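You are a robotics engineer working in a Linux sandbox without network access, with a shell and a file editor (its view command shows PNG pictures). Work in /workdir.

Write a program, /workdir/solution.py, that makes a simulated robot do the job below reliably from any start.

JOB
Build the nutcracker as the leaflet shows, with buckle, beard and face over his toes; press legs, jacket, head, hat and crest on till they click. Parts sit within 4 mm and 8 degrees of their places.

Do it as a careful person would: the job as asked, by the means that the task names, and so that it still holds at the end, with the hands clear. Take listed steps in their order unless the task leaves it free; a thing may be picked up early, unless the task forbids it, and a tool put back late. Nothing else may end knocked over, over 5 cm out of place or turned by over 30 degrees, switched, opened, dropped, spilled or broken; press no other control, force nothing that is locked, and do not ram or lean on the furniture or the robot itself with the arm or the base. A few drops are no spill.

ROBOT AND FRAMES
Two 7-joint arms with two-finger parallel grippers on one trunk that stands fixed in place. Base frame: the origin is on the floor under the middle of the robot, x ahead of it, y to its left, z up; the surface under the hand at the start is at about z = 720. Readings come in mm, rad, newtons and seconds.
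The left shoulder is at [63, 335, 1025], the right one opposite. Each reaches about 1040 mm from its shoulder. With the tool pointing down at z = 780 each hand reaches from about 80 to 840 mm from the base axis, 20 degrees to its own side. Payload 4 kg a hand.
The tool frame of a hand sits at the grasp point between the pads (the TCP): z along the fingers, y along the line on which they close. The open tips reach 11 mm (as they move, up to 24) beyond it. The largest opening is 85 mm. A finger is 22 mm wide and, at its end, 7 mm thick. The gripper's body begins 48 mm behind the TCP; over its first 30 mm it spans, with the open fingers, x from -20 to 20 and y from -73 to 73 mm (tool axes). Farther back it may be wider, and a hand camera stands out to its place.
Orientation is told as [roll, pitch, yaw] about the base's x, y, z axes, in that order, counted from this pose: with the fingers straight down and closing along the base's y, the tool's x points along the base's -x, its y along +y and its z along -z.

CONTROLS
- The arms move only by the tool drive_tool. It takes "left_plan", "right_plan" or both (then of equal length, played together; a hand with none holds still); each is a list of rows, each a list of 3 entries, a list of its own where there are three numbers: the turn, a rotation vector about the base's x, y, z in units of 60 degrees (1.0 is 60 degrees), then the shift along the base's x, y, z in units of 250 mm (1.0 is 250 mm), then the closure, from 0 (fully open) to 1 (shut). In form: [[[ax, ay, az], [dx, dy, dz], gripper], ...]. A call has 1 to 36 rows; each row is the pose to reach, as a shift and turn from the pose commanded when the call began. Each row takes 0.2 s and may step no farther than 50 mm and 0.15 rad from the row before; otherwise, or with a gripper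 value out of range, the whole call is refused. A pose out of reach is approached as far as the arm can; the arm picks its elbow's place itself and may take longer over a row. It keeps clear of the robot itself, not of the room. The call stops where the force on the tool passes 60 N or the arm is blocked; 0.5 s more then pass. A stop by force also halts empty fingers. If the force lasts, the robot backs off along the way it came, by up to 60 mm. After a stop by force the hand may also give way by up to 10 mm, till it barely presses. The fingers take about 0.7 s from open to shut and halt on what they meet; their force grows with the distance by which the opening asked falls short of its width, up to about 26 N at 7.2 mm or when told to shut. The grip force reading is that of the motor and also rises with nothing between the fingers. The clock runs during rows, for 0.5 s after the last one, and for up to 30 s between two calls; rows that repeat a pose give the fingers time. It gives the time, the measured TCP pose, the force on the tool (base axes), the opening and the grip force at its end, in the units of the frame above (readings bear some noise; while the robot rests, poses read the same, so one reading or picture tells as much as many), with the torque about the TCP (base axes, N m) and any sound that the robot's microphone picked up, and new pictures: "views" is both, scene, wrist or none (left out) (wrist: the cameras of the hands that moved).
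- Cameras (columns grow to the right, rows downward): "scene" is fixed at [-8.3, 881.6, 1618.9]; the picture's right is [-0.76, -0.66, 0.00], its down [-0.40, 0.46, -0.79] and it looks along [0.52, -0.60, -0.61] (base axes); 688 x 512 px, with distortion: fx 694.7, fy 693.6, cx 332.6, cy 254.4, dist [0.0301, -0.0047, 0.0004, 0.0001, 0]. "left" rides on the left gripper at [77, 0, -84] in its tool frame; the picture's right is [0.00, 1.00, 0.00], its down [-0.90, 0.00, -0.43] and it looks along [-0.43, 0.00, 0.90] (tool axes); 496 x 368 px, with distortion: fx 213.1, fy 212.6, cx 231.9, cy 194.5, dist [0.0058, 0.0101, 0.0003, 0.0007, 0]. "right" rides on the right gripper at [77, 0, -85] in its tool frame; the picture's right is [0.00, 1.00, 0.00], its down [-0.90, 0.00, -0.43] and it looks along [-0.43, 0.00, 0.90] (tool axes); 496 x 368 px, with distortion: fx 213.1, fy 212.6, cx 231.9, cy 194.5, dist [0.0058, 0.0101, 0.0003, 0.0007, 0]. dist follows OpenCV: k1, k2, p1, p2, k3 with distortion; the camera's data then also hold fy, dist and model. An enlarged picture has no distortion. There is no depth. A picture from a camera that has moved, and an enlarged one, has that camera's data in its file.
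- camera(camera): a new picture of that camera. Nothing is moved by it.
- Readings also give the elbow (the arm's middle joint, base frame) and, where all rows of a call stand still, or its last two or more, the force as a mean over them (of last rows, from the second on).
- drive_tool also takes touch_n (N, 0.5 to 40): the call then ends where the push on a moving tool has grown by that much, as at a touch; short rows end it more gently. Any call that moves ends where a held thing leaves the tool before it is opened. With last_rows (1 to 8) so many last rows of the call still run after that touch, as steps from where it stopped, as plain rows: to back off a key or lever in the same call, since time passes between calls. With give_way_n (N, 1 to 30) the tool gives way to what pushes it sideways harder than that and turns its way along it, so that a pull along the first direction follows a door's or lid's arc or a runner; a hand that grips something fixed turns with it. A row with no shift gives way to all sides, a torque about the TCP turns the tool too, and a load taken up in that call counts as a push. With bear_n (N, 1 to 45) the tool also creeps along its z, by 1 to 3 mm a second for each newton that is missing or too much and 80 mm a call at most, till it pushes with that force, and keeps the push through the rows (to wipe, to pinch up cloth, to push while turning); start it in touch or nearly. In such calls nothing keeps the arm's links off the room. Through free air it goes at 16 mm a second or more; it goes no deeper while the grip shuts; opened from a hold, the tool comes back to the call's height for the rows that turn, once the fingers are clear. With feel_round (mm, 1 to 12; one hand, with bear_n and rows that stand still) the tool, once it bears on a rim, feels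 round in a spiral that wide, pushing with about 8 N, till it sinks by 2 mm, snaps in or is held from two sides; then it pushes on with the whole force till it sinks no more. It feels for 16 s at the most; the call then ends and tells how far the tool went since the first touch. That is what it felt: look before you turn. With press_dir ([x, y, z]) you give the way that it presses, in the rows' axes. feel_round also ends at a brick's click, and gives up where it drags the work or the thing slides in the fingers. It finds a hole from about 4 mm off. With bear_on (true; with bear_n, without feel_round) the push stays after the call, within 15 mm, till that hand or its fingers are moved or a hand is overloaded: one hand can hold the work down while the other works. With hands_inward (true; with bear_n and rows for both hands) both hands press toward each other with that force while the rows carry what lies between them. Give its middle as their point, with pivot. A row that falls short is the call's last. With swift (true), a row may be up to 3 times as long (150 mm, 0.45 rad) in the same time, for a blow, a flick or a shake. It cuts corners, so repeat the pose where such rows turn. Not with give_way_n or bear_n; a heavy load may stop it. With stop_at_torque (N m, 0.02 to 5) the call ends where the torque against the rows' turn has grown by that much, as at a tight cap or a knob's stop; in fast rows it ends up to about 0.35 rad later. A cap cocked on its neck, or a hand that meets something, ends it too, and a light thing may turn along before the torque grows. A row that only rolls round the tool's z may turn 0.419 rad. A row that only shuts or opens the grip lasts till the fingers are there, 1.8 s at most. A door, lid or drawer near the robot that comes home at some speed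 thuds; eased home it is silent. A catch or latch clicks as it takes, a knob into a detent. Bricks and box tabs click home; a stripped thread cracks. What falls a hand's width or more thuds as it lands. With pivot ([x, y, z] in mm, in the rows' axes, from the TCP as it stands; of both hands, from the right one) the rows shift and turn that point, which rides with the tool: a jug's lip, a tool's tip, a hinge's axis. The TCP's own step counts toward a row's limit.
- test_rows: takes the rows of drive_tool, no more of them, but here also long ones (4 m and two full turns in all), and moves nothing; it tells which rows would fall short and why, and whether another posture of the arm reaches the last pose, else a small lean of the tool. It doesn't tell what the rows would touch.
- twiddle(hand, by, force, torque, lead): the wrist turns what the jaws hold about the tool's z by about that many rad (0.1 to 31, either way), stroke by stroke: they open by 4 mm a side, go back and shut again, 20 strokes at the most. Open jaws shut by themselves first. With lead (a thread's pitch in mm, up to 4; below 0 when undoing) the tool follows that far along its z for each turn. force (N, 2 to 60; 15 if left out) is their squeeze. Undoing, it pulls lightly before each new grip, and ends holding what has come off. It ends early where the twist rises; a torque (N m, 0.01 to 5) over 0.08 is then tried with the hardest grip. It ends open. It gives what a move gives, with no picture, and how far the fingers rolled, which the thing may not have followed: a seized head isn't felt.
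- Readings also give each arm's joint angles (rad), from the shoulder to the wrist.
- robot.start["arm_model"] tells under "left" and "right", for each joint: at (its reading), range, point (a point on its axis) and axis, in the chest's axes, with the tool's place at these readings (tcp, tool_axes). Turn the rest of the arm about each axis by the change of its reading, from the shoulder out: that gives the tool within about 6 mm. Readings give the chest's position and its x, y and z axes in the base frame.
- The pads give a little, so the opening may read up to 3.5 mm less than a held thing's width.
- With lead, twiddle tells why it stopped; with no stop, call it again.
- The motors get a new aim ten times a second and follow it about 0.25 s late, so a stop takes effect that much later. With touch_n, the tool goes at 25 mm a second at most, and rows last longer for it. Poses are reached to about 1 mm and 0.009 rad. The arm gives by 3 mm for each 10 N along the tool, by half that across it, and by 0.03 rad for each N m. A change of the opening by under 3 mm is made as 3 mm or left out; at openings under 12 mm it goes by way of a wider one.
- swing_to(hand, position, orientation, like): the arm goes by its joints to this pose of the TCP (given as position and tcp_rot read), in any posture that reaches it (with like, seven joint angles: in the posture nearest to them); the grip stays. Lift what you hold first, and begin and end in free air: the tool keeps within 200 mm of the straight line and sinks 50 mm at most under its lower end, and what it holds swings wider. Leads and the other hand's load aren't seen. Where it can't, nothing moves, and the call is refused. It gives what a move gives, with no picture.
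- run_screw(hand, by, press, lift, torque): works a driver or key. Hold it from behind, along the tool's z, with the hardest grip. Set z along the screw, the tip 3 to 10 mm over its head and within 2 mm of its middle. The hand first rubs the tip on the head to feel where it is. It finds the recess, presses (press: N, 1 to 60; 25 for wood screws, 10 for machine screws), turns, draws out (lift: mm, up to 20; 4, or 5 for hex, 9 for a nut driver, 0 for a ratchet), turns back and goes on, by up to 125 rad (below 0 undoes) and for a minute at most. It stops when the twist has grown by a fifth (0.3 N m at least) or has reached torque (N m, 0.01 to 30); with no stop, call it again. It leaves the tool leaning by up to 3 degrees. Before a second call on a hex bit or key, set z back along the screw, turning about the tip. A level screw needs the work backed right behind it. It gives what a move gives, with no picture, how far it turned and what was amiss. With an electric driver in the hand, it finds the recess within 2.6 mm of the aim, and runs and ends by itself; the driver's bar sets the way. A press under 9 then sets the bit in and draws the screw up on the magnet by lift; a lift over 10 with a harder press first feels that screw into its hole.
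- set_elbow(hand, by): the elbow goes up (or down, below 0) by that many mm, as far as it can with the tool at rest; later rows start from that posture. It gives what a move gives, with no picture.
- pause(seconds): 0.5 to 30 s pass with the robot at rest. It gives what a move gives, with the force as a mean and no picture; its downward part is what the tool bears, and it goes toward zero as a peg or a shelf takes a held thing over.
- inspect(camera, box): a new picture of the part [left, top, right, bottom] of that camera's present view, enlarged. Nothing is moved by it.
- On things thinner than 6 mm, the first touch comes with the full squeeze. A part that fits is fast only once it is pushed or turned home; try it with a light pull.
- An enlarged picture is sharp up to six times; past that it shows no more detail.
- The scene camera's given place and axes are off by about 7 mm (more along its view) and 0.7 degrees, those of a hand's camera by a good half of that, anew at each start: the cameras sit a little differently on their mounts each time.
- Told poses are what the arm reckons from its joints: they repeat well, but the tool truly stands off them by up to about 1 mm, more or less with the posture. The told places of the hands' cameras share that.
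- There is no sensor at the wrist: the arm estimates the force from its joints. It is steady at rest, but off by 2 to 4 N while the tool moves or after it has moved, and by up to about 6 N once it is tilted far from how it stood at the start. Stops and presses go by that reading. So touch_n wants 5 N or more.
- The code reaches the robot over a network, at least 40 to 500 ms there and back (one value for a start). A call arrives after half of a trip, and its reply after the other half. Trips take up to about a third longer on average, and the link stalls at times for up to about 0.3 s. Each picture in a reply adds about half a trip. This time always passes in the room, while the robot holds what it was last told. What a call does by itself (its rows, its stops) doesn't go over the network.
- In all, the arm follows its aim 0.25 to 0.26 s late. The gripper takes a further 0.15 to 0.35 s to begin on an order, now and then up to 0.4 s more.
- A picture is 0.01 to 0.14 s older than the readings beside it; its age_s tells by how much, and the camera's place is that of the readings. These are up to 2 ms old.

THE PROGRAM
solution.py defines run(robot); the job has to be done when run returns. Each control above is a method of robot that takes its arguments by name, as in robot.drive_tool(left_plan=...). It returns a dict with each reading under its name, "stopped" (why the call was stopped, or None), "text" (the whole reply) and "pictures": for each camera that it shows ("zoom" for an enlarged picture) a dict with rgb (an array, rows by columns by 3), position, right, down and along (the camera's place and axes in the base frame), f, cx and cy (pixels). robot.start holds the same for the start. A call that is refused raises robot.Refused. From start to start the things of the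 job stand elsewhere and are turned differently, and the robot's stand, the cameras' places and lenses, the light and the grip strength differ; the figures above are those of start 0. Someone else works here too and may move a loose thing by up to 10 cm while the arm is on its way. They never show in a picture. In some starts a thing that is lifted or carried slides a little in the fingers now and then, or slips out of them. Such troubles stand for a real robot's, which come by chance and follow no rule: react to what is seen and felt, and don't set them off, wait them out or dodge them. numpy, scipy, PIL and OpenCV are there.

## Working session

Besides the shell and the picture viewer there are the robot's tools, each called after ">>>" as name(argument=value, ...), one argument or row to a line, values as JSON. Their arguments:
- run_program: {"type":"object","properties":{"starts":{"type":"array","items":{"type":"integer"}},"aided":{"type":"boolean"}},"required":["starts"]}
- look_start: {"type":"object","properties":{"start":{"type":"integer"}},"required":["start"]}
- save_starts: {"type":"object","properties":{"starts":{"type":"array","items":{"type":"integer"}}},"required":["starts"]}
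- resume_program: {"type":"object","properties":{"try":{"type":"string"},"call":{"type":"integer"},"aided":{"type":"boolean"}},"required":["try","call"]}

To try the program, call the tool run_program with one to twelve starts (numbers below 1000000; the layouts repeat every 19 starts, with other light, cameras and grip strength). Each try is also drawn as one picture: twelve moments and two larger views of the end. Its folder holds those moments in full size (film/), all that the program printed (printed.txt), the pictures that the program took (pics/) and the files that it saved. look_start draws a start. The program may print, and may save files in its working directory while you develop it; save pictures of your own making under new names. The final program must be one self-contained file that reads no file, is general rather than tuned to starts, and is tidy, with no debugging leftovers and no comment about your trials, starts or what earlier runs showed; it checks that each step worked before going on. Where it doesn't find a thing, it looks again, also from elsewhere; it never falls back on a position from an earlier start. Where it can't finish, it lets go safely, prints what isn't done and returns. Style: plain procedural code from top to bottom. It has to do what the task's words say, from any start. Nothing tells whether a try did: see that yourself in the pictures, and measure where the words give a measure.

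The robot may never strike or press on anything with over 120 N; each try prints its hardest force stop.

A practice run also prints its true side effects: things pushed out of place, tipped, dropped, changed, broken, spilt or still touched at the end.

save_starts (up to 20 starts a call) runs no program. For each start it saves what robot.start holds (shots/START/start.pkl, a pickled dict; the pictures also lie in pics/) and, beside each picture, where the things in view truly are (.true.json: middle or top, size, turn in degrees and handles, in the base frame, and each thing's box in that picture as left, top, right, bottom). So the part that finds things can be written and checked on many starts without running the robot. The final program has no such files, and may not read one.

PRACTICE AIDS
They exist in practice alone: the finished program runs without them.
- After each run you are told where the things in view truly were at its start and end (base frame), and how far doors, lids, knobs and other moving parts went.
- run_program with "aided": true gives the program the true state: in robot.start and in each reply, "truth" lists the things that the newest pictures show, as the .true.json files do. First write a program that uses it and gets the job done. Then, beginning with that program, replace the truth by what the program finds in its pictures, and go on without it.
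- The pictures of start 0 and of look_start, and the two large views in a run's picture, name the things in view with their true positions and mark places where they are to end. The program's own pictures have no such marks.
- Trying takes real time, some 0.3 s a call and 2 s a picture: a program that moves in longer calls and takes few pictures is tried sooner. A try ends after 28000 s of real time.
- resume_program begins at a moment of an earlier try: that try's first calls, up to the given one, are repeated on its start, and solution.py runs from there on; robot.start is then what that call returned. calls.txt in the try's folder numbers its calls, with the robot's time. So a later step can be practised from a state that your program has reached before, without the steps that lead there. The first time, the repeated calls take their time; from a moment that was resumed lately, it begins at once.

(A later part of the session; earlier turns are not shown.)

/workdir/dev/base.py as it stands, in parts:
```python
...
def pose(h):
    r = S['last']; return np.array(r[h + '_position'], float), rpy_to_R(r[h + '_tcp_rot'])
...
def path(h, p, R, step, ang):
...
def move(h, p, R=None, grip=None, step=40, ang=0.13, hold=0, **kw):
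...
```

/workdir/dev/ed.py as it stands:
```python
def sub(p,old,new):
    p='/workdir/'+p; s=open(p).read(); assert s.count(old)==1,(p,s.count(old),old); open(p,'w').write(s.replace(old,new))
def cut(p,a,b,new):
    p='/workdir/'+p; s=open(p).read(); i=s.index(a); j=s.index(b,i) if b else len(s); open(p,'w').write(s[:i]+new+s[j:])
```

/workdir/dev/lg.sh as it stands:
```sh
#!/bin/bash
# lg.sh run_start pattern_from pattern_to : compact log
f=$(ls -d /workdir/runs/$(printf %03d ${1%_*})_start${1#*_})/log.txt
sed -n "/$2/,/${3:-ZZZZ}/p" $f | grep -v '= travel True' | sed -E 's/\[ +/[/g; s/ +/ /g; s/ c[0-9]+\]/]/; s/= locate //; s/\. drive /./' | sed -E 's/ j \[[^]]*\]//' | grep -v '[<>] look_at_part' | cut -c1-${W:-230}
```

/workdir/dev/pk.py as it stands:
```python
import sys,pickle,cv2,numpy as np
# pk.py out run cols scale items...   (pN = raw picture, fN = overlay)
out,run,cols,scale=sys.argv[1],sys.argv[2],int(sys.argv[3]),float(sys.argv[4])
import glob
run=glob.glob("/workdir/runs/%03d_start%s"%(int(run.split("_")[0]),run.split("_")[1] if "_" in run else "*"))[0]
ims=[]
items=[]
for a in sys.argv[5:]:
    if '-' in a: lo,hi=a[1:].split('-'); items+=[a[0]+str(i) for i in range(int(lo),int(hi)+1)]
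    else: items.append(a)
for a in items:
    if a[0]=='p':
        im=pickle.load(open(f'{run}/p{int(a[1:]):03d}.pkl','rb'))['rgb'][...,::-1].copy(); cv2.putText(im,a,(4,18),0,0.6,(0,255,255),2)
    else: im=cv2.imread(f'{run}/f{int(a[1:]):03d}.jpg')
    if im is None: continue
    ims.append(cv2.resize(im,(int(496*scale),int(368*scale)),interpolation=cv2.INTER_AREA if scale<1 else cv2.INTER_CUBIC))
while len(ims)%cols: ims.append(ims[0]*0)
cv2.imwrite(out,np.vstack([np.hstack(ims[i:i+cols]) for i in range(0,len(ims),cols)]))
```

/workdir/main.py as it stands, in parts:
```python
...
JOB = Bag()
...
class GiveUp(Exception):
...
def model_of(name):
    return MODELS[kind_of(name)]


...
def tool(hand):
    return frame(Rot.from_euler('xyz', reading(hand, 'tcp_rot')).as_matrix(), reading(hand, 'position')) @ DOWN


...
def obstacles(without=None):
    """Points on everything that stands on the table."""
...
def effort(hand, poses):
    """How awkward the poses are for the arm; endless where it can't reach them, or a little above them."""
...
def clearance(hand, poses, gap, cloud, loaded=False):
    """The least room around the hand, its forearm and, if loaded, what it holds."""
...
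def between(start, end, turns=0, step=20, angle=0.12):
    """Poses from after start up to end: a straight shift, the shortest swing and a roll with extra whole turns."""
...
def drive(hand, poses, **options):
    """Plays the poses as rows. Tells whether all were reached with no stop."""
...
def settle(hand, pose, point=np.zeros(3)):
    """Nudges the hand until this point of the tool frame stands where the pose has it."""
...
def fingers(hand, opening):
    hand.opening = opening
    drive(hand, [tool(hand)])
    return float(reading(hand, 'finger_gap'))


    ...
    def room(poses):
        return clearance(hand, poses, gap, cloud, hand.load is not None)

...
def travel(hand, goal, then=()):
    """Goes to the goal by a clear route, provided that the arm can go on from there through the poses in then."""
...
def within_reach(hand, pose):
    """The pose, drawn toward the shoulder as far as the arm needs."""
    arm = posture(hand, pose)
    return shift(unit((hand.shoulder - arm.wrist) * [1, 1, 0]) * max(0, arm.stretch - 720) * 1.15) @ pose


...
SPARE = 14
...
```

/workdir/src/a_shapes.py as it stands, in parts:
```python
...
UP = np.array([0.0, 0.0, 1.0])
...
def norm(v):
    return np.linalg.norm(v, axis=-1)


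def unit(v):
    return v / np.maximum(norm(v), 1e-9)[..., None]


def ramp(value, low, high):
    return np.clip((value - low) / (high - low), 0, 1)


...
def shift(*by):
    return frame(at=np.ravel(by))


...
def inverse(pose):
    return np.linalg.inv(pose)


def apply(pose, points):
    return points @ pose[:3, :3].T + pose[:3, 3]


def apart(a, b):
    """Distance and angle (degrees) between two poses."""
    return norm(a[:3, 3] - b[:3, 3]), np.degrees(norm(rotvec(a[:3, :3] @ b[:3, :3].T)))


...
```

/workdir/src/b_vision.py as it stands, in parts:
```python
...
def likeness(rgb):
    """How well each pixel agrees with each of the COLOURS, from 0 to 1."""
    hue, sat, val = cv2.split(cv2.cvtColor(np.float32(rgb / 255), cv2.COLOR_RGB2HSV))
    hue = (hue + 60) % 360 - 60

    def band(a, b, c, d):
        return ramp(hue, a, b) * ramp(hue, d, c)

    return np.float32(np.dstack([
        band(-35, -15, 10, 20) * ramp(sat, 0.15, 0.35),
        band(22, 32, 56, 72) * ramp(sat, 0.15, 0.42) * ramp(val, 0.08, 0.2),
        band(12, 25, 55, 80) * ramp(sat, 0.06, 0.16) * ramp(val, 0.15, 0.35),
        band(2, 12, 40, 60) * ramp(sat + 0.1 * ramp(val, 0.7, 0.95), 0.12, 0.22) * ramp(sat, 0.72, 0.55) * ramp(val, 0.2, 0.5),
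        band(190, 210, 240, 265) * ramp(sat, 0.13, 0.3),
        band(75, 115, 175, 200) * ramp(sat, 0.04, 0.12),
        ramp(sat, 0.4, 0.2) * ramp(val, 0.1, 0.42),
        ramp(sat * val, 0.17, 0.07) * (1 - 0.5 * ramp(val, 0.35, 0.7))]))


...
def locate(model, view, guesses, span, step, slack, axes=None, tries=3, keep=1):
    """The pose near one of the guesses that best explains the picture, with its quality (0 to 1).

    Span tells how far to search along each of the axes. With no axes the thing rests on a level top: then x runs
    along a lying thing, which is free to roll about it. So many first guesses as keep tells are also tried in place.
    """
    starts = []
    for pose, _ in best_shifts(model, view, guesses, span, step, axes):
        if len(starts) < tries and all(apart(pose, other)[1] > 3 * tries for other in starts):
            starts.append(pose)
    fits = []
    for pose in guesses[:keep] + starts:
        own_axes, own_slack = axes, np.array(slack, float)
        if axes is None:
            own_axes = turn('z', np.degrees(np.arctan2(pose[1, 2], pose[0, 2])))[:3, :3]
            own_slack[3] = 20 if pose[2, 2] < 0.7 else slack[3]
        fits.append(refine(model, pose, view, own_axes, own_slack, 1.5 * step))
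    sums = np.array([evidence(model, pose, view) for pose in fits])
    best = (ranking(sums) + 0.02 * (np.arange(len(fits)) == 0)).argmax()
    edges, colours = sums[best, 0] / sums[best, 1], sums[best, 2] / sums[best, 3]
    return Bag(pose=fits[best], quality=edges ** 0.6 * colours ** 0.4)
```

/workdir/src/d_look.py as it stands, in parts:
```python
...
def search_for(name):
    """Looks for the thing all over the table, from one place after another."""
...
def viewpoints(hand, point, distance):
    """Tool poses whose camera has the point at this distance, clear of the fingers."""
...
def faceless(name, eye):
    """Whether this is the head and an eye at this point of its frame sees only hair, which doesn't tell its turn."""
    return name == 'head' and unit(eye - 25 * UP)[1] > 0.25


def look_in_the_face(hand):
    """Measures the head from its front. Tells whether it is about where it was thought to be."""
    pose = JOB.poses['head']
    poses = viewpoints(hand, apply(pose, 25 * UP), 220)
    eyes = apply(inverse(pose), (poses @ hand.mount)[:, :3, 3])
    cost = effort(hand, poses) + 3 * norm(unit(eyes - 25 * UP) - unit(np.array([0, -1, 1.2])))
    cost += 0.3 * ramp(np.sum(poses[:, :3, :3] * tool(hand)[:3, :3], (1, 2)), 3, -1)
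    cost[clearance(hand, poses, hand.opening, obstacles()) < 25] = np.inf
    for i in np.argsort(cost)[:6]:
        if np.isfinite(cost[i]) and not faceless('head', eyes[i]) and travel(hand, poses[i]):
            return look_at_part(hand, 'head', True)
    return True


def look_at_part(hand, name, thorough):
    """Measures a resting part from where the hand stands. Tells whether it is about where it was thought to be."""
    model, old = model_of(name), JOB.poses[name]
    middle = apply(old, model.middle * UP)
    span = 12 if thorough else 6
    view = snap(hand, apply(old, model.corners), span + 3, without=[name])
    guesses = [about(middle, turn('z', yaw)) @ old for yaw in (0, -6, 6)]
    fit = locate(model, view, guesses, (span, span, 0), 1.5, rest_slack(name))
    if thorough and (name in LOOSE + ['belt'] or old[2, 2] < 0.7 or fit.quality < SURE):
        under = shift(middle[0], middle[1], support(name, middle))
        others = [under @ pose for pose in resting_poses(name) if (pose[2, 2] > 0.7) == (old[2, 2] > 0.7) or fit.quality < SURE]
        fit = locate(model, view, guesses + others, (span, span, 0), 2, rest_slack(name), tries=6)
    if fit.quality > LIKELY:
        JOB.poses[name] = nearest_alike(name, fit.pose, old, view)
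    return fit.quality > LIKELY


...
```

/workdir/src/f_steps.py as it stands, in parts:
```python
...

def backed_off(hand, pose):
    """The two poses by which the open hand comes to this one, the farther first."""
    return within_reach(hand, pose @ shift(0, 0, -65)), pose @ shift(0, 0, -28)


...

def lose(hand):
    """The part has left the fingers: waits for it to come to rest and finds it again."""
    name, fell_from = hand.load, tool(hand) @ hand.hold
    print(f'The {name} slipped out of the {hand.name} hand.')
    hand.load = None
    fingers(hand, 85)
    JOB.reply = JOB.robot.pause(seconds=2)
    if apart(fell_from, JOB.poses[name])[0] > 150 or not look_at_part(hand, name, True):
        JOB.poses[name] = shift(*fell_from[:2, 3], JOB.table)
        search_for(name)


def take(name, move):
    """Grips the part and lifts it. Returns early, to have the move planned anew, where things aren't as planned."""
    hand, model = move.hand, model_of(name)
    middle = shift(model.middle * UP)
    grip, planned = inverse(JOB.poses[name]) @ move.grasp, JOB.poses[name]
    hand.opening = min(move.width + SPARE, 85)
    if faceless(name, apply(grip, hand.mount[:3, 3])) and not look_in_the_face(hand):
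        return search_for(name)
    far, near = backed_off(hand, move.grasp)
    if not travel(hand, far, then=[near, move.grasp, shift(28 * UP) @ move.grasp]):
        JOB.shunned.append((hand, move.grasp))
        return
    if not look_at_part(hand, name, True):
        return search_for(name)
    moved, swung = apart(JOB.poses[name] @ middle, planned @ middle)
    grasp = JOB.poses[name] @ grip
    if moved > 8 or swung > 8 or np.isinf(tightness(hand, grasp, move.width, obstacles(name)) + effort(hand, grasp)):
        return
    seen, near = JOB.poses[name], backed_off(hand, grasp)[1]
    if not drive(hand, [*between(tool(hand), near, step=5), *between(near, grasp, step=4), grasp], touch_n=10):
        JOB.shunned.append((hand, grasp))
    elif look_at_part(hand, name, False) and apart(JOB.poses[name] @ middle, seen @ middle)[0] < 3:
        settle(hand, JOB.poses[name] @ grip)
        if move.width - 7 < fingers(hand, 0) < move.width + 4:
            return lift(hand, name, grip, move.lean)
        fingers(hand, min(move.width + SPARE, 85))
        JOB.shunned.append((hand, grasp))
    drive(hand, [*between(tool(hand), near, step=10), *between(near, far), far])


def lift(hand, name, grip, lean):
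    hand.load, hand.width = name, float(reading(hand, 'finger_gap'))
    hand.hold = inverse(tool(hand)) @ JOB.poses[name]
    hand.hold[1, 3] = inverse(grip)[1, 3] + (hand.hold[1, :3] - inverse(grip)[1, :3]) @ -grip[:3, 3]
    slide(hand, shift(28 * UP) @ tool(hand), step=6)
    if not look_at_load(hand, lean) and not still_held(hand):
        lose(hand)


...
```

```bash
cd /workdir && W=170 dev/lg.sh 18_1 'fit_part head' | head -50; echo; W=170 dev/lg.sh 18_0 'fit_part head' 'fit_part hat' | grep -v '> ' | cut -c1-170
```

```text
[242 t446] > fit_part head
[242 t446] = plan head left w48.0 lean0 tilt 38 at [592.2 -301. 754.4] goal 0 end [657.1 146.1 916.4][0. 0. -90.5]
[242 t446] > take head
[244 t446] .l 8 [583.3 -261.5 805.8] F [2.4 1.4 0.9] gap 62.1 
[245 t453] f93 p83 head q0.77 e0.91 c0.60 n3 [592.2 -304.8 719.2][0.2 0.2 145.4] ERR [-1.8 -1. -0.3] yaw -2 tilt 0/0
[245 t453] f94 p83 head q0.77 e0.91 c0.60 n39 [592.2 -304.8 719.2][0.2 0.2 145.4] ERR [-1.8 -1. -0.3] yaw -2 tilt 0/0
[246 t453] .l 16 {'touch_n': 10} [591.1 -301.9 754.1] F [2.5 2.7 0.2] gap 62.1 
[247 t458] f95 p84 head q0.50 e0.89 c0.21 n3 [592.4 -305.4 719. ][0.2 0.2 145.2] ERR [-1.5 -1.7 -0.5] yaw -2 tilt 0/0
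[248 t458] .l 6 [584.5 -261.3 806.1] F [1.7 -1. 0. ] gap 62.1 
[248 t461] = plan head left w48.0 lean0 tilt 38 at [591.5 -301.1 753.8] goal 0 end [657.1 146.1 916.4][0. 0. -90.5]
[248 t461] > take head
[250 t461] .l 3 [583.7 -261.8 804.8] F [1. -0.6 0.2] gap 62.1 
[251 t463] f96 p85 head q0.76 e0.90 c0.59 n3 [592.4 -305.5 719. ][0.4 0.3 145.2] ERR [-1.5 -1.7 -0.5] yaw -2 tilt 1/0
[251 t463] f97 p85 head q0.76 e0.90 c0.59 n39 [592.5 -305.5 719. ][0.4 0.3 145.2] ERR [-1.5 -1.7 -0.5] yaw -2 tilt 1/0
[252 t463] .l 17 {'touch_n': 10} [591.9 -301.4 752.9] F [3.5 0.5 0.3] gap 62.1 
[253 t469] f98 p86 head q0.52 e0.91 c0.22 n3 [592.8 -306.2 718.9][0.3 0.3 144.8] ERR [-1.1 -2.4 -0.6] yaw -2 tilt 0/0
[254 t469] .l 6 [584.1 -261.4 805.9] F [4. 0.5 -1.4] gap 62.1 
[254 t472] = plan head left w48.0 lean0 tilt 39 at [591.8 -301.7 753.5] goal 0 end [657.1 146.1 916.4][0. 0. -90.5]
[254 t472] > take head
[256 t472] .l 3 [584.3 -262.1 804. ] F [2.8 1.3 -0.3] gap 62.1 
[257 t474] f99 p87 head q0.75 e0.90 c0.57 n3 [592.5 -305.6 718.8][0.5 0.4 145.1] ERR [-1.4 -1.7 -0.7] yaw -2 tilt 1/0
[257 t474] f100 p87 head q0.75 e0.90 c0.57 n39 [592.5 -305.6 718.8][0.5 0.4 145.1] ERR [-1.4 -1.7 -0.7] yaw -2 tilt 1/0
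[258 t474] .l 16 {'touch_n': 10} [592.4 -301.8 753.2] F [1.1 0.4 0. ] gap 62.1 
[259 t479] f101 p88 head q0.54 e0.92 c0.25 n3 [592.7 -306.5 718.8][0.4 0.3 144.8] ERR [-1.2 -2.7 -0.7] yaw -2 tilt 0/0
[260 t479] .l 6 [584.5 -261.8 804.4] F [1.8 0.6 1.2] gap 62.1 
[260 t482] = plan head left w48.0 lean0 tilt 39 at [591.9 -301.7 753.4] goal 0 end [657.1 146.1 916.4][0. 0. -90.5]
[260 t482] > take head
[262 t482] .l 3 [584.5 -261.7 803.8] F [2.5 0.4 1.6] gap 62.1 
[263 t484] f102 p89 head q0.77 e0.90 c0.60 n3 [592.3 -305.8 718.8][0.5 0.3 145. ] ERR [-1.6 -1.9 -0.7] yaw -2 tilt 1/0
[263 t484] f103 p89 head q0.77 e0.90 c0.60 n39 [592.3 -305.8 718.8][0.5 0.3 145. ] ERR [-1.6 -1.9 -0.7] yaw -2 tilt 1/0
[264 t484] .l 17 {'touch_n': 10} [591.7 -302.3 753. ] F [1.4 0.3 0.2] gap 62.1 
[265 t489] f104 p90 head q0.53 e0.91 c0.24 n3 [592.8 -306. 718.8][0.4 0.3 144.8] ERR [-1.1 -2.2 -0.7] yaw -2 tilt 0/0
[266 t489] .l 6 [585.3 -261.7 805.4] F [0.8 1.7 -0.9] gap 62.1 
[266 t492] = plan head left w48.0 lean0 tilt 39 at [591.6 -301.9 753.3] goal 0 end [657.1 146.1 916.4][0. 0. -90.5]
[266 t492] > take head
[268 t492] .l 3 [584.7 -261.8 803.4] F [2.2 0.2 -0.7] gap 62.1 
[269 t494] f105 p91 head q0.76 e0.90 c0.60 n3 [592.4 -305.9 718.8][0.6 0.3 144.9] ERR [-1.4 -2. -0.7] yaw -2 tilt 1/0
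[269 t494] f106 p91 head q0.76 e0.90 c0.60 n39 [592.4 -305.9 718.8][0.6 0.3 144.9] ERR [-1.4 -2. -0.7] yaw -2 tilt 1/0
[270 t494] .l 17 {'touch_n': 10} [591.5 -302.5 753.1] F [1.6 1.1 -0.1] gap 62.1 
[271 t500] f107 p92 head q0.52 e0.92 c0.22 n3 [592.5 -306.4 718.8][0.4 0.3 144.8] ERR [-1.3 -2.5 -0.7] yaw -2 tilt 0/0
[272 t500] .l 6 [585.5 -261.3 805. ] F [2.3 1.2 0. ] gap 62.1 
[272 t502] = plan head left w48.0 lean0 tilt 39 at [591.9 -302. 753.4] goal 0 end [657.1 146.1 916.4][0. 0. -90.5]
[272 t502] > take head
[274 t502] .l 3 [584.5 -261.8 803.3] F [1.7 0.6 -0.2] gap 62.1 
[275 t505] f108 p93 head q0.75 e0.89 c0.58 n3 [592.1 -305.8 718.8][0.6 0.3 145. ] ERR [-1.7 -1.9 -0.7] yaw -2 tilt 1/0
[275 t505] f109 p93 head q0.75 e0.89 c0.58 n327 [592.1 -305.8 718.8][0.6 0.3 144.9] ERR [-1.7 -1.9 -0.7] yaw -2 tilt 1/0
[276 t505] .l 16 {'touch_n': 10} [591.3 -302.2 753.2] F [1.5 0.5 2.2] gap 62.1 
[277 t510] f110 p94 head q0.52 e0.92 c0.22 n3 [592.7 -306.3 719.1][0.4 0.3 144.7] ERR [-1.2 -2.5 -0.4] yaw -2 tilt 0/0
[278 t510] .l 6 [585.3 -261.8 805.1] F [3.1 -0.3 0.2] gap 62.1 
[278 t513] = plan head left w48.0 lean0 tilt 39 at [591.5 -301.9 753.3] goal 0 end [657.1 146.1 916.4][0. 0. -90.5]

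[254 t384] = plan head right w47.9 lean0 tilt 12 at [762.2 -333.1 755.8] goal None end [595. 0. 720.][0. 0. 0.]
[256 t384] .r 10 [753.5 -343.2 819.1] F [-1.6 -1.7 -1.1] gap 62.3 
[257 t392] f91 p86 head q0.82 e0.92 c0.70 n3 [764. -331.8 720.4][0.2 0.1 -55.8] ERR [1.3 1. 0.9] yaw -1 tilt 0/0
[257 t392] f92 p86 head q0.82 e0.92 c0.70 n39 [764. -331.8 720.4][0.2 0.1 -55.8] ERR [1.3 1. 0.9] yaw -1 tilt 0/0
[258 t392] .r 16 {'touch_n': 10} [763.6 -333.3 756.2] F [-1.7 -0.9 0.3] gap 62.3 
[259 t396] f93 p87 head q0.77 e0.94 c0.58 n3 [763.7 -331.7 720.4][0.1 -0. -56.1] ERR [1. 1.2 0.9] yaw -1 tilt 0/0
[260 t396] .r 2 [762.4 -332.2 756.2] F [-0.3 -0.6 -1.3] gap 62.3 
[261 t398] .r 1 [762.5 -332.3 756.4] F [0.6 -0.8 -0.9] gap 48.1 
[262 t400] .r 6 [762.4 -332.8 784.7] F [-0.7 -0.8 -3.1] gap 48.1 
[263 t402] f94 p88 head q0.75 e0.89 c0.58 n1 [763.4 -332.1 748.6][0.1 -0.1 -55.9] ERR [1.7 1.8 0.1] yaw -1 tilt 0/0
[263 t402] f95 p88 head q0.75 e0.88 c0.59 n170 [764.2 -331.7 748.3][0.6 -0.3 -56.3] ERR [2.3 2.2 -0.2] yaw -1 tilt 1/0
[263 t402] f96 p88 head q0.75 e0.88 c0.59 n96 [764.3 -331.6 748.3][0.6 -0.3 -56.4] ERR [2.4 2.3 -0.3] yaw -1 tilt 1/0
[263 t402] = look_at_load True hold [-6.4 -0.2 -35.6][-11.7 -3. -104.7]
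[263 t402] = plan head right w48.1 lean0 tilt 12 at [595.1 -1.2 756.1] goal None end [595. 0. 720.][0. 0. 0.]
[265 t402] .l 10 [429. 600.4 1000.5] F [0. -0.2 -0.3] gap 36.0 
[267 t406] .r 17 [595.5 -1.7 781. ] F [0.6 -0.2 -1.6] gap 48.1 
[268 t411] f97 p89 head q0.85 e0.91 c0.76 n1 [595.1 -1. 745.1][0.1 0.1 -0.2] ERR [-0.8 2. 0.6] yaw -0 tilt 0/0
[268 t411] f98 p89 head q0.84 e0.90 c0.76 n170 [595.1 -1.1 745.2][0. 0.2 -0.2] ERR [-0.8 1.9 0.7] yaw -0 tilt 0/0
[268 t411] f99 p89 head q0.84 e0.90 c0.76 n96 [595.1 -1.1 745.2][0. 0.2 -0.1] ERR [-0.8 1.9 0.7] yaw -0 tilt 0/0
[268 t411] = look_at_load True hold [-6.8 0.2 -35.2][-11.7 -3. -104.6]
[269 t411] .r 2 [595.1 -0.3 764.2] F [-0.3 -0.2 -1. ] gap 48.1 
[270 t413] .r 6 {'touch_n': 7} [595.6 -0.6 756.2] F [-1.6 -1.3 2.7] gap 48.1 
[271 t415] .r 1 [595.6 -0.7 756.2] F [-0.6 -0.6 -0.7] gap 62.3 
[272 t417] .r 6 [599.5 -14.1 817.8] F [-0.4 0.4 -1.4] gap 62.3 
[272 t419] = plan head left w48.0 lean0 tilt 0 at [595. 0. 755.8] goal 0 end [643. 132.2 916.7][0. 0. 150.]
[274 t419] .r 11 [428.6 -599.6 1000. ] F [-0.8 -1.5 -1.3] gap 62.3 
[276 t422] .l 19 [594.9 -0. 820.8] F [-0.6 1.5 -0.7] gap 62.1 
[277 t427] f100 p90 head q0.87 e0.92 c0.81 n3 [596.4 -0.5 719.7][-0.2 -0.1 -0.3] ERR [0.3 0.6 -0.8] yaw -0 tilt 0/0
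[277 t427] f101 p90 head q0.87 e0.92 c0.81 n39 [596.4 -0.5 719.7][-0.2 -0.1 -0.3] ERR [0.3 0.6 -0.8] yaw -0 tilt 0/0
[278 t427] .l 16 {'touch_n': 10} [596.7 -0.2 755. ] F [0.2 1.5 1.2] gap 62.1 
[279 t432] f102 p91 head q0.92 e0.92 c0.93 n3 [595.7 -0.3 719. ][-0.2 -0. -0.7] ERR [-0.3 0.8 -1.5] yaw -1 tilt 0/0
[280 t432] .l 2 [595.6 -0.2 755.5] F [0.5 1. 0.5] gap 62.1 
[281 t433] .l 1 [595.6 -0.2 755.3] F [0.4 1. 0.2] gap 47.6 
[282 t435] .l 6 [595.9 0.1 783.5] F [-0.6 0.3 -1.2] gap 47.6 
[283 t437] f103 p92 head q0.90 e0.89 c0.92 n1 [596.1 -0.1 746.7][-0.1 -0.1 -0.8] ERR [0. 1. -0.8] yaw -1 tilt 0/0
[283 t437] = look_at_load True hold [-0.2 -0.1 -36.8][0.1 -0.2 -135.6]
[283 t437] = plan head left w47.6 lean0 tilt 0 at [643.1 132. 953.4] goal 0 end [643. 132.2 916.7][0. 0. 150.]
[285 t437] .l 25 [658.3 60.8 985.1] F [-1.1 0.4 -1.3] gap 47.6 
[286 t444] .l 5 [661.2 64.5 971.4] F [0.5 -0.1 0.8] gap 47.6 
[287 t445] f104 p93 plinth+ q0.79 e0.79 c0.77 n3 [642.9 131.8 719.7][-0. -0. 150.5] ERR [0.9 -1.2 0.2] yaw -0 tilt 0/0
[287 t445] = measure_figure [642.9 131.7 916.5][0.1 0.1 150.7]
[289 t445] .l 8 [643.3 131.4 971.3] F [-0.3 1.7 -0.6] gap 47.6 
[290 t448] f105 p94 head q0.79 e0.89 c0.67 n1 [643.6 130.3 934.9][0.5 -0. 150.7] ERR [-0.3 -1.8 -0.7] yaw -1 tilt 1/0
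[290 t448] f106 p94 head q0.79 e0.89 c0.67 n170 [643.7 130.2 934.8][0.6 0. 150.7] ERR [-0.2 -1.9 -0.7] yaw -1 tilt 1/0
[290 t448] f107 p94 head q0.79 e0.89 c0.67 n96 [643.7 130.1 934.8][0.6 0.1 150.8] ERR [-0.2 -1.9 -0.8] yaw -1 tilt 1/0
[290 t448] = look_at_load True hold [1. 0.1 -36.5][0.2 -0.1 -135.6]
[291 t448] .l 2 [643. 132.9 968.1] F [-0.3 1.4 -0.4] gap 47.6 
[292 t451] .l 8 {'touch_n': 8} [642.4 132.6 958.3] F [-1.2 0.1 0.2] gap 47.6 ["stopped in row 7 (left hand): the force on the tool changed by as much as was asked; the co
[293 t453] .l 14 {'bear_n': 9} [643.1 132.6 957.2] F [-2.5 2.6 8.5] gap 47.6 
[294 t456] .l 4 [642.7 132.4 963.7] F [-1.6 1.7 -2.8] gap 47.6 
[294 t458] < put_on blocked
[294 t458] = plan head left w47.6 lean0 tilt 0 at [642.4 132.6 953.2] goal 0 end [642.9 131.8 916.7][0. 0. 150.5]
[296 t458] .l 8 [661.1 65.2 971.8] F [0.2 0.4 -0.5] gap 47.6 
[297 t460] f108 p95 plinth+ q0.72 e0.69 c0.77 n3 [642.6 131.8 719.5][0.1 0. 150.2] ERR [0.6 -1.2 -0. ] yaw -1 tilt 0/0
[297 t460] = measure_figure [642.6 132.1 916.2][0.2 0. 148.8]
[299 t460] .l 8 [642.4 133.2 970.3] F [-0.1 1.2 1.2] gap 47.6 
[300 t464] f109 p96 head q0.82 e0.91 c0.69 n1 [642.7 132.4 934.2][0.4 0. 148.7] ERR [-0.2 -1.8 -1.4] yaw -1 tilt 0/0
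[300 t464] f110 p96 head q0.81 e0.91 c0.69 n170 [642.7 132.5 934.2][0.4 0. 148.7] ERR [-0.2 -1.7 -1.3] yaw -1 tilt 0/0
[300 t464] f111 p96 head q0.82 e0.91 c0.69 n96 [642.7 132.5 934.3][0.4 0. 148.7] ERR [-0.2 -1.7 -1.2] yaw -1 tilt 0/0
[300 t464] = look_at_load True hold [0.7 0.1 -36.1][0.3 -0.1 -135.6]
[301 t464] .l 2 [642.4 133.2 967.5] F [-0.3 1. 2.1] gap 47.6 
[302 t466] .l 8 {'touch_n': 8} [642.4 133.1 957.7] F [-1.8 1.6 9.1] gap 47.6 
[303 t469] .l 14 {'bear_n': 9} [642.1 132.7 956.5] F [-2.2 1.1 8.9] gap 47.6 
[304 t472] .l 4 [641.8 133.3 962.9] F [-0.7 -0.2 -2.5] gap 47.6 
[304 t474] < put_on blocked
[304 t474] = plan head left w47.6 lean0 tilt 0 at [642.1 132.3 952.6] goal 0 end [642.6 131.8 916.5][0. 0. 150.2]
[306 t474] .l 8 [661.4 64.4 971.5] F [0.3 1.2 1.5] gap 47.6 
[307 t476] f112 p97 plinth+ q0.79 e0.80 c0.77 n3 [642.8 131.9 719.6][0.1 0. 150.4] ERR [0.8 -1.1 0.1] yaw -1 tilt 0/0
[307 t476] = measure_figure [642.9 132.3 916.5][0.2 0.1 150.4]
[309 t476] .l 8 [642.1 133.5 970.2] F [0.5 1.7 -0.9] gap 47.6 
[310 t479] f113 p98 head q0.75 e0.88 c0.59 n1 [642.8 133. 933.8][0.1 -0. 150.6] ERR [-0.2 -1.3 -0.7] yaw -1 tilt 0/0
[310 t479] f114 p98 head q0.75 e0.88 c0.59 n170 [642.8 133. 933.8][0.1 -0. 150.6] ERR [-0.2 -1.3 -0.7] yaw -1 tilt 0/0
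[310 t479] f115 p98 head q0.75 e0.88 c0.59 n96 [642.9 133. 933.8][0.1 0. 150.7] ERR [-0.1 -1.3 -0.7] yaw -1 tilt 0/0
[310 t479] = look_at_load True hold [0.7 0.5 -36.4][0.2 -0.1 -135.5]
[311 t479] .l 2 [643. 132.8 968.1] F [-0.2 2.5 0.2] gap 47.6 
[312 t482] .l 8 {'touch_n': 8} [642.7 133. 957.9] F [-0.5 1.7 1.3] gap 47.6 ["stopped in row 8 (left hand): the force on the tool changed by as much as was asked; the com
[313 t484] .l 14 {'bear_n': 9} [643.2 132.3 956.7] F [-2.4 2.3 8.2] gap 47.6 
[314 t488] .l 8 {'bear_n': 22} [643. 132. 951.2] F [-3.7 3.7 20.6] gap 47.6 ['heard: snap']
[315 t490] .l 1 [643.5 132. 950.2] F [1.6 2. 0.3] gap 61.2 
[316 t492] .l 6 [642.3 133.5 1001.4] F [-0.7 2.1 -0.3] gap 61.2 
[316 t493] < put_on home
[317 t493] f116 p99 head q0.92 e0.93 c0.90 n1 [643.4 132.3 916.6][-0.3 0.3 151.1] ERR [0.2 -2. -0.9] yaw -1 tilt 0/0
[317 t493] < sits_right True
```

```bash
cd /workdir && python3 dev/pk.py /tmp/a.png 18_1 3 0.8 f93 f95 p84 && python3 dev/pk.py /tmp/b.png 18_3 3 0.8 f68 f70 f74 f77 p68 f80 && python3 - <<'E'
import cv2, numpy as np
a=cv2.imread('/tmp/a.png'); b=cv2.imread('/tmp/b.png'); cv2.imwrite('/tmp/a.png',np.vstack([a,b]))
E
```

```text
(no output)
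```

View /tmp/a.png

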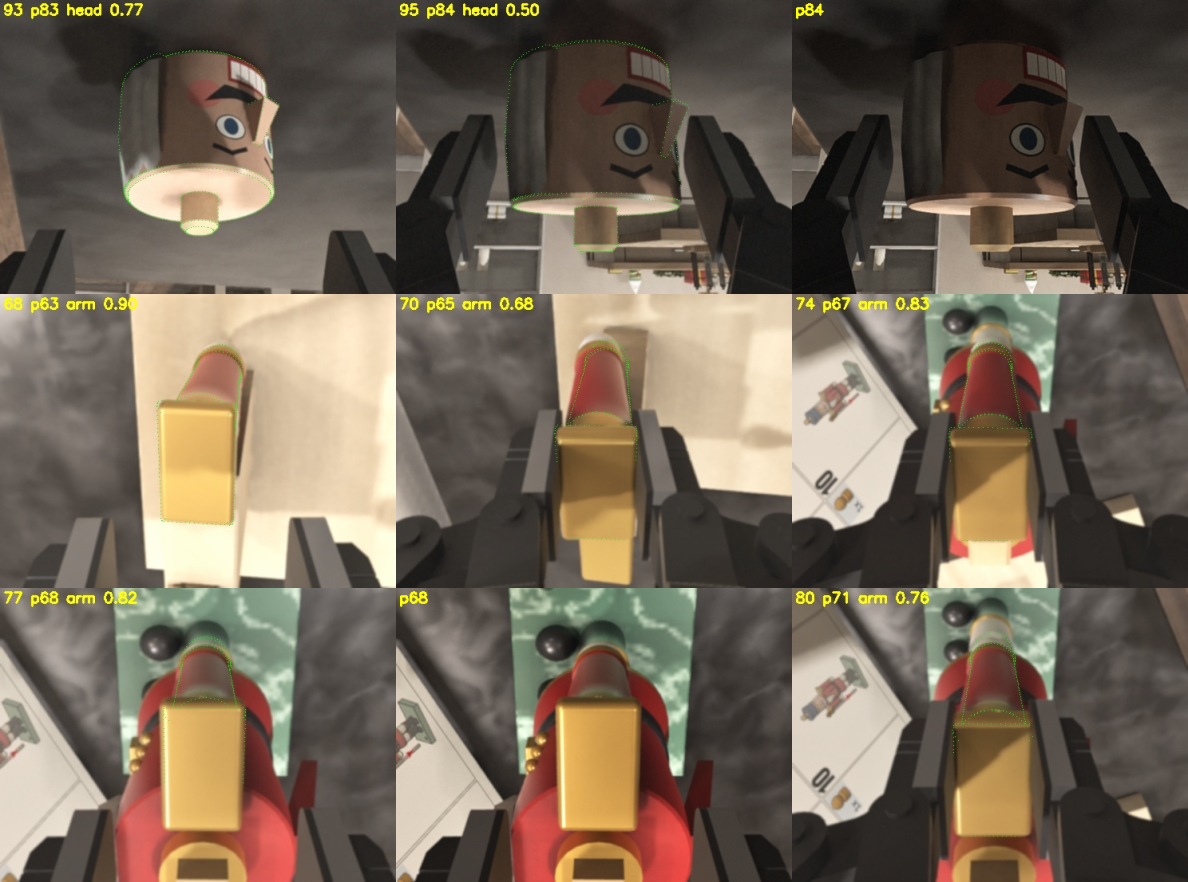

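```bash
cd /workdir && cat > dev/qs.py <<'E'
import re,sys,glob,collections,numpy as np
D=collections.defaultdict(list)
for f in sum([glob.glob(f'runs/{int(a):03d}_*/log.txt') for a in sys.argv[1:]],[]):
    last=[];part=None
    for l in open(f):
        m=re.search(r'fit_part (\w+)',l)
        if m: part=m[1]
        m=re.search(r'= locate f\d+ p(\d+) (\S+) q([\d.]+) e([\d.]+) c([\d.]+)',l)
        if m:
            if last and last[-1][0]!=m[1]: last=[]
            last.append((m[1],m[2],float(m[3]),float(m[4]),float(m[5])))
        for k in ('= look_at_load','< look_at_part','< sits_right','= measure_figure'):
            if k in l and last and part: D[k[2:],part].append(max(last,key=lambda x:x[2])[2:])
for k in sorted(D):
    a=np.array(D[k]); print(k,len(a),'q',np.percentile(a[:,0],[0,25,50]).round(2),'e',np.percentile(a[:,1],[0,25,50]).round(2),'c',np.percentile(a[:,2],[0,25,50]).round(2))
E
python3 dev/qs.py 17 18; W=150 dev/lg.sh 18_1 'fit_part jacket' 'search_for jacket' | cut -c1-260
```

```text
('look_at_load', 'arm') 33 q [0.76 0.87 0.88] e [0.7  0.8  0.83] c [0.8  0.96 0.99]
('look_at_load', 'belt') 10 q [0.8  0.9  0.92] e [0.86 0.88 0.91] c [0.7  0.9  0.94]
('look_at_load', 'crest') 4 q [0.85 0.87 0.88] e [0.89 0.9  0.92] c [0.76 0.8  0.82]
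('look_at_load', 'hat') 4 q [0.81 0.86 0.88] e [0.89 0.9  0.91] c [0.7  0.8  0.85]
('look_at_load', 'head') 8 q [0.75 0.78 0.84] e [0.87 0.89 0.89] c [0.58 0.65 0.72]
('look_at_load', 'jacket') 19 q [0.56 0.82 0.85] e [0.44 0.86 0.89] c [0.62 0.77 0.84]
('look_at_load', 'leg') 20 q [0.8  0.87 0.88] e [0.85 0.9  0.91] c [0.66 0.8  0.86]
('look_at_load', 'skirt') 10 q [0.9  0.91 0.92] e [0.91 0.91 0.93] c [0.85 0.88 0.9 ]
('look_at_load', 'staff') 1 q [0.84 0.84 0.84] e [0.82 0.82 0.82] c [0.87 0.87 0.87]
('look_at_part', 'arm') 24 q [0.74 0.9  0.94] e [0.67 0.88 0.94] c [0.81 0.93 0.98]
('look_at_part', 'belt') 10 q [0.86 0.9  0.94] e [0.85 0.9  0.92] c [0.85 0.92 0.96]
('look_at_part', 'crest') 32 q [0.24 0.52 0.55] e [0.36 0.42 0.46] c [0.11 0.71 0.73]
('look_at_part', 'hat') 4 q [0.89 0.89 0.9 ] e [0.9  0.92 0.93] c [0.8  0.85 0.87]
('look_at_part', 'head') 66 q [0.5  0.54 0.75] e [0.89 0.9  0.91] c [0.2  0.24 0.58]
('look_at_part', 'jacket') 20 q [0.15 0.86 0.87] e [0.08 0.84 0.88] c [0.44 0.82 0.85]
('look_at_part', 'leg') 20 q [0.88 0.92 0.93] e [0.85 0.92 0.93] c [0.85 0.93 0.93]
('look_at_part', 'skirt') 10 q [0.95 0.96 0.97] e [0.96 0.96 0.96] c [0.92 0.95 0.97]
('look_at_part', 'staff') 2 q [0.85 0.86 0.86] e [0.78 0.8  0.82] c [0.92 0.93 0.94]
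('measure_figure', 'arm') 48 q [0.35 0.36 0.37] e [0.29 0.31 0.33] c [0.42 0.44 0.46]
('measure_figure', 'belt') 5 q [0.85 0.89 0.89] e [0.78 0.86 0.86] c [0.91 0.95 0.95]
('measure_figure', 'crest') 2 q [0.88 0.89 0.9 ] e [0.9  0.91 0.92] c [0.85 0.86 0.88]
('measure_figure', 'hat') 2 q [0.82 0.82 0.83] e [0.76 0.77 0.78] c [0.88 0.9  0.92]
('measure_figure', 'head') 4 q [0.72 0.74 0.77] e [0.69 0.71 0.76] c [0.77 0.77 0.77]
('measure_figure', 'jacket') 6 q [0.82 0.82 0.82] e [0.75 0.77 0.8 ] c [0.79 0.8  0.88]
('measure_figure', 'leg') 10 q [0.85 0.87 0.9 ] e [0.82 0.84 0.86] c [0.88 0.92 0.96]
('measure_figure', 'skirt') 5 q [0.91 0.92 0.92] e [0.87 0.91 0.91] c [0.92 0.94 0.95]
('sits_right', 'arm') 10 q [0.82 0.84 0.9 ] e [0.74 0.82 0.88] c [0.79 0.95 0.95]
('sits_right', 'belt') 5 q [0.86 0.88 0.89] e [0.83 0.85 0.92] c [0.71 0.82 0.96]
('sits_right', 'crest') 2 q [0.   0.22 0.44] e [0.   0.22 0.44] c [0.   0.23 0.46]
('sits_right', 'hat') 2 q [0.86 0.87 0.88] e [0.93 0.93 0.93] c [0.76 0.78 0.8 ]
('sits_right', 'head') 2 q [0.89 0.9  0.9 ] e [0.84 0.86 0.88] c [0.9  0.92 0.94]
('sits_right', 'jacket') 5 q [0.85 0.85 0.88] e [0.88 0.89 0.9 ] c [0.73 0.82 0.85]
('sits_right', 'leg') 10 q [0.92 0.94 0.95] e [0.91 0.93 0.96] c [0.91 0.95 0.96]
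('sits_right', 'skirt') 5 q [0.9  0.95 0.95] e [0.94 0.95 0.95] c [0.83 0.95 0.98]
[156 t274] > fit_part jacket
[156 t274] = plan jacket right w58.0 lean0 tilt 26 at [858.8 -255.1 777.6] goal None end [672.2 -177.2 744.7]zyz[135. 87. -176.]
[156 t274] > take jacket
[158 t274] .r 10 [832.4 -265.6 837. ] F [-2.1 -0.1 0.3] gap 72.4 
[159 t286] f59 p59 jacket q0.83 e0.76 c0.94 n3 [880.8 -277. 745.2]zyz[105.7 86.8 -176.8] ERR [0.1 1.4 0.1] yaw -7 tilt 87/86
[159 t286] f60 p59 jacket q0.83 e0.76 c0.94 n387 [880.8 -277. 745.2]zyz[105.7 86.8 -176.8] ERR [0.1 1.4 0.1] yaw -7 tilt 87/86
[160 t286] .r 16 {'touch_n': 10} [858.4 -255.7 777.2] F [-2.2 -0.8 1.7] gap 72.4 
[161 t292] f61 p60 jacket q0.86 e0.82 c0.94 n3 [881.1 -277.3 745.4]zyz[105.8 86.7 -175.4] ERR [0.5 1. 0.2] yaw 3 tilt 87/86
[162 t292] .r 2 [859.2 -255.3 777.8] F [-2.4 -1.3 0.6] gap 72.4 
[163 t294] .r 1 [859.3 -255.4 778.4] F [-0.8 0.1 0.4] gap 58.1 
[164 t296] .r 6 [859.6 -255.1 806.3] F [-1.7 -0.2 -0.1] gap 58.1 
[165 t298] f62 p61 jacket q0.85 e0.80 c0.94 n1 [881.2 -276.4 772.9]zyz[105.9 86.6 -175.4] ERR [0.4 0.9 0.7] yaw 2 tilt 87/87
[165 t298] f63 p61 jacket q0.84 e0.79 c0.94 n170 [881.2 -276.4 772.8]zyz[105.9 86.6 -175.5] ERR [0.4 1. 0.7] yaw 1 tilt 87/87
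[165 t298] f64 p61 jacket q0.85 e0.80 c0.94 n96 [881.3 -276.4 772.9]zyz[106. 86.5 -174.1] ERR [0.4 0.9 0.7] yaw 8 tilt 87/87
[165 t298] = look_at_load True hold [0.3 28.4 -35.1]zyz[-90.1 90.1 -149.9]
[165 t298] = plan jacket right w58.1 lean0 tilt 26 at [642.8 -168.9 777.9] goal None end [672.2 -177.2 744.7]zyz[135. 87. -175.4]
[165 t298] > set_down right
[165 t298] > park left
[167 t298] .l 9 [429.7 600. 999.6] F [2.6 3. -0.6] gap 67.5 
[169 t305] .r 12 [769. -263.9 866. ] F [-1.8 -1.3 -0.4] gap 0.0 ['stopped in row 5 (right hand): the held thing left the tool; the commanded pose is n
[169 t308] = travel False right
[169 t308] > lose right
The jacket slipped out of the right hand.
[170 t308] .r 1 [768.9 -263.8 866.2] F [-1.9 -1.4 -0.7] gap 85.3 
[171 t310] . pause l 0 {'seconds': 2} [429.7 599.8 999.7] F [3.6 2.5 1.2] gap 67.5 
[172 t313] f65 p62 jacket q0.09 e0.05 c0.21 n3 [888.5 -273.9 745.4]zyz[98. 86.7 -175.9] ERR [48. 108.8 -10.7] yaw 165 tilt 87/0
[172 t313] f66 p62 jacket q0.15 e0.08 c0.44 n423 [884.4 -278.4 760.7]zyz[104.2 100. -113.8] ERR [37.3 102.1 -8.5] yaw -146 tilt 100/0
[172 t313] > search_for jacket
```

```bash
cd /workdir && for r in 17_2 18_0 18_1 18_3; do W=400 dev/lg.sh $r 'fit_part leg 1' | python3 -c "
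import sys,re
out=[];cur=None
for l in sys.stdin:
    m=re.search(r'> put_on \w+ (.*)',l)
    if m: cur=[m[1]]
    if cur is None: continue
    m=re.search(r'= measure_figure \[ ?\S+ +\S+ +([\d.]+)',l)
    m2=re.search(r'\] \.[lr] \d+ (\{.*\})? ?\[ ?\S+ +\S+ +([\d.]+) ?\] F \[ ?\S+ +\S+ +(\S+?) ?\]',l) or re.search(r'\]\s*\.[lr] \d+ (\{.*\})? ?\[ ?\S+ +\S+ +([\d.]+) ?\] F \[ ?\S+ +\S+ +(\S+?) ?\]',l)
    if m2:
        if m2[1]: cur.append(f'{re.sub(chr(39)+\"|[{} ]|_n\",\"\",m2[1])}:{float(m2[2])-z:.1f}/{m2[3]}'+('*' if 'snap' in l else ''))
        elif len(cur)==1:
            d=dict(leg=13,ski=11,bel=23,jac=12,arm=12.5,hea=11,hat=11,cre=9,sta=19)[cur[0][:3]]; z=float(m2[2])-d-4
    if '< put_on' in l: print(*cur,l.split()[-1]); cur=None
" | head -12; echo; done
```

```text
leg 1 touch:8:9.9/2.5 bear:9:0.6/8.5 bear:22:-1.1/21.5* home
leg 2 touch:8:9.1/1. bear:9:-0.1/8.3 bear:22:-1.3/22.2* home
skirt touch:8:0.2/1.9 home
belt touch:8:21.0/0.7 bear:9:1.9/7. home
jacket touch:8:1.6/-0.8 bear:22:-7.7/18.4* home
arm 1 touch:8:0.9/5.1 home
arm 2 touch:8:3.9/0.9 home
arm 2 touch:8:5.8/0.8 bear:9:4.9/8.7 blocked
arm 2 touch:8:6.4/2.2 bear:9:5.4/7.4 blocked
arm 2 touch:8:5.2/3.1 bear:9:4.4/8.7 blocked
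arm 2 touch:8:5.8/0.8 bear:9:4.5/8.4 blocked
arm 2 touch:8:5.9/0.9 bear:9:5.2/10.4 blocked

leg 1 touch:8:10.4/1.6 bear:9:0.7/7.7 bear:22:-0.8/21.9* home
leg 2 touch:8:9.8/-0.4 bear:9:-0.1/9.1 bear:22:-1.0/20.8* home
skirt touch:8:1.3/4. home
belt touch:8:0.5/4.2 home
jacket touch:8:-0.1/1.9 bear:22:-4.7/18.2* home
arm 1 touch:8:1.4/5.2 home
arm 2 touch:8:11.1/1.7 bear:9:0.5/7.4 home
head touch:8:5.2/0.2 bear:9:4.1/8.5 blocked
head touch:8:5.2/9.1 bear:9:4.0/8.9 blocked
head touch:8:4.8/1.3 bear:9:3.6/8.2 bear:22:-1.9/20.6* home
hat touch:8:0.3/2.9 bear:22:-3.4/19.5* home
crest touch:8:1.1/4.3 bear:22:-7.0/18.6* home

leg 1 touch:8:0.1/4.1 bear:22:-1.2/21.6* home
leg 2 touch:8:0.1/3.2 bear:22:-1.5/22.1* home
skirt touch:8:-0.5/0. home
belt touch:8:0.9/3.6 home
jacket touch:8:1.0/1.9 bear:22:-6.8/17.6* home
arm 1 touch:8:0.7/3.2 home
arm 2 touch:8:0.3/2.5 home

leg 1 touch:8:10.3/1.6 bear:9:0.4/8.6 bear:22:-0.6/21.5* home
leg 2 touch:8:0.3/4. bear:22:-0.7/22.7* home
skirt touch:8:-1.0/2.4 home
belt touch:8:-0.1/5.1 home
jacket touch:8:9.1/0.1 bear:9:0.7/6.6 bear:22:-0.5/21.2* home
arm 1 touch:8:9.5/3. bear:9:-0.4/7.8 home
```

```bash
cd /workdir && python3 - <<'E'
import sys; sys.path.insert(0,'dev')
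from ed import *
sub('src/b_vision.py',"ramp(sat, 0.72, 0.55) * ramp(val, 0.2, 0.5),","ramp(sat, 0.72, 0.55) * ramp(val, 0.1, 0.35),")
sub('src/b_vision.py',"""    return Bag(pose=fits[best], quality=edges ** 0.6 * colours ** 0.4)""",
"""    return Bag(pose=fits[best], quality=edges ** 0.6 * max(colours, ramp(edges, 0.7, 1)) ** 0.4)""")
cut('src/d_look.py','def look_in_the_face','def look_at_part','''def stand_to_see(hand, name, pose, side):
    """Takes the camera to where it sees a thing at this pose from about this side of it. Tells whether it got there."""
    middle, side = model_of(name).middle, unit(np.array(side, float))
    poses = viewpoints(hand, apply(pose, middle), 170 + 2 * model_of(name).radius)
    eyes = unit(apply(inverse(pose), (poses @ hand.mount)[:, :3, 3]) - middle)
    cost = effort(hand, poses) + 3 * norm(eyes - side)
    cost += 0.3 * ramp(np.sum(poses[:, :3, :3] * tool(hand)[:3, :3], (1, 2)), 3, -1)
    cost[(clearance(hand, poses, hand.opening, obstacles()) < 25) | (eyes @ side < 0.6)] = np.inf
    return any(np.isfinite(cost[i]) and travel(hand, poses[i]) for i in np.argsort(cost)[:6])


''')
cut('src/f_steps.py','def backed_off','def lose','''def backed_off(hand, pose, rise=0):
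    """The two poses by which the open hand comes to this one or leaves it, the farther first."""
    away = unit(rise * UP - pose[:3, 2])
    return within_reach(hand, shift(65 * away) @ pose), shift(28 * away) @ pose


def draw_back(hand):
    """Takes the open hand away from a part: back along its fingers, or upward where that leaves more room."""
    now, cloud = tool(hand), obstacles()
    ways = [backed_off(hand, now, rise) for rise in (0, 0.5, 1.5, 10)]
    ways = [np.array([*between(now, near, step=7), *between(near, far, step=19), far]) for far, near in ways]
    drive(hand, max(ways, key=lambda poses: clearance(hand, poses[:6], hand.opening, cloud).clip(max=6).sum().round()))


def let_go(hand, rest):
    """Opens the fingers, leaving the part at this pose."""
    JOB.poses[hand.load], hand.load = rest, None
    fingers(hand, min(hand.width + SPARE, 85))
    draw_back(hand)


''')
sub('src/f_steps.py','''    if faceless(name, apply(grip, hand.mount[:3, 3])) and not look_in_the_face(hand):
        return search_for(name)
''','''    if faceless(name, apply(grip, hand.mount[:3, 3])) and stand_to_see(hand, name, planned, (0, -1, 1.2)):
        if not look_at_part(hand, name, True):
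            return search_for(name)
''')
cut('src/f_steps.py','''    if not drive(hand, [*between(tool(hand), near, step=5)''','def lift','''    if (drive(hand, [*between(tool(hand), near, step=5), *between(near, grasp, step=4), grasp], touch_n=10)
            and look_at_part(hand, name, False) and apart(JOB.poses[name] @ middle, seen @ middle)[0] < 3):
        settle(hand, JOB.poses[name] @ grip)
        if move.width - 7 < fingers(hand, 0) < move.width + 4:
            return lift(hand, name, grip, move.lean)
        fingers(hand, min(move.width + SPARE, 85))
    JOB.shunned.append((hand, grasp))
    drive(hand, [*between(tool(hand), near, step=10), *between(near, far), far])


''')
E
```

```text
(no output)
```

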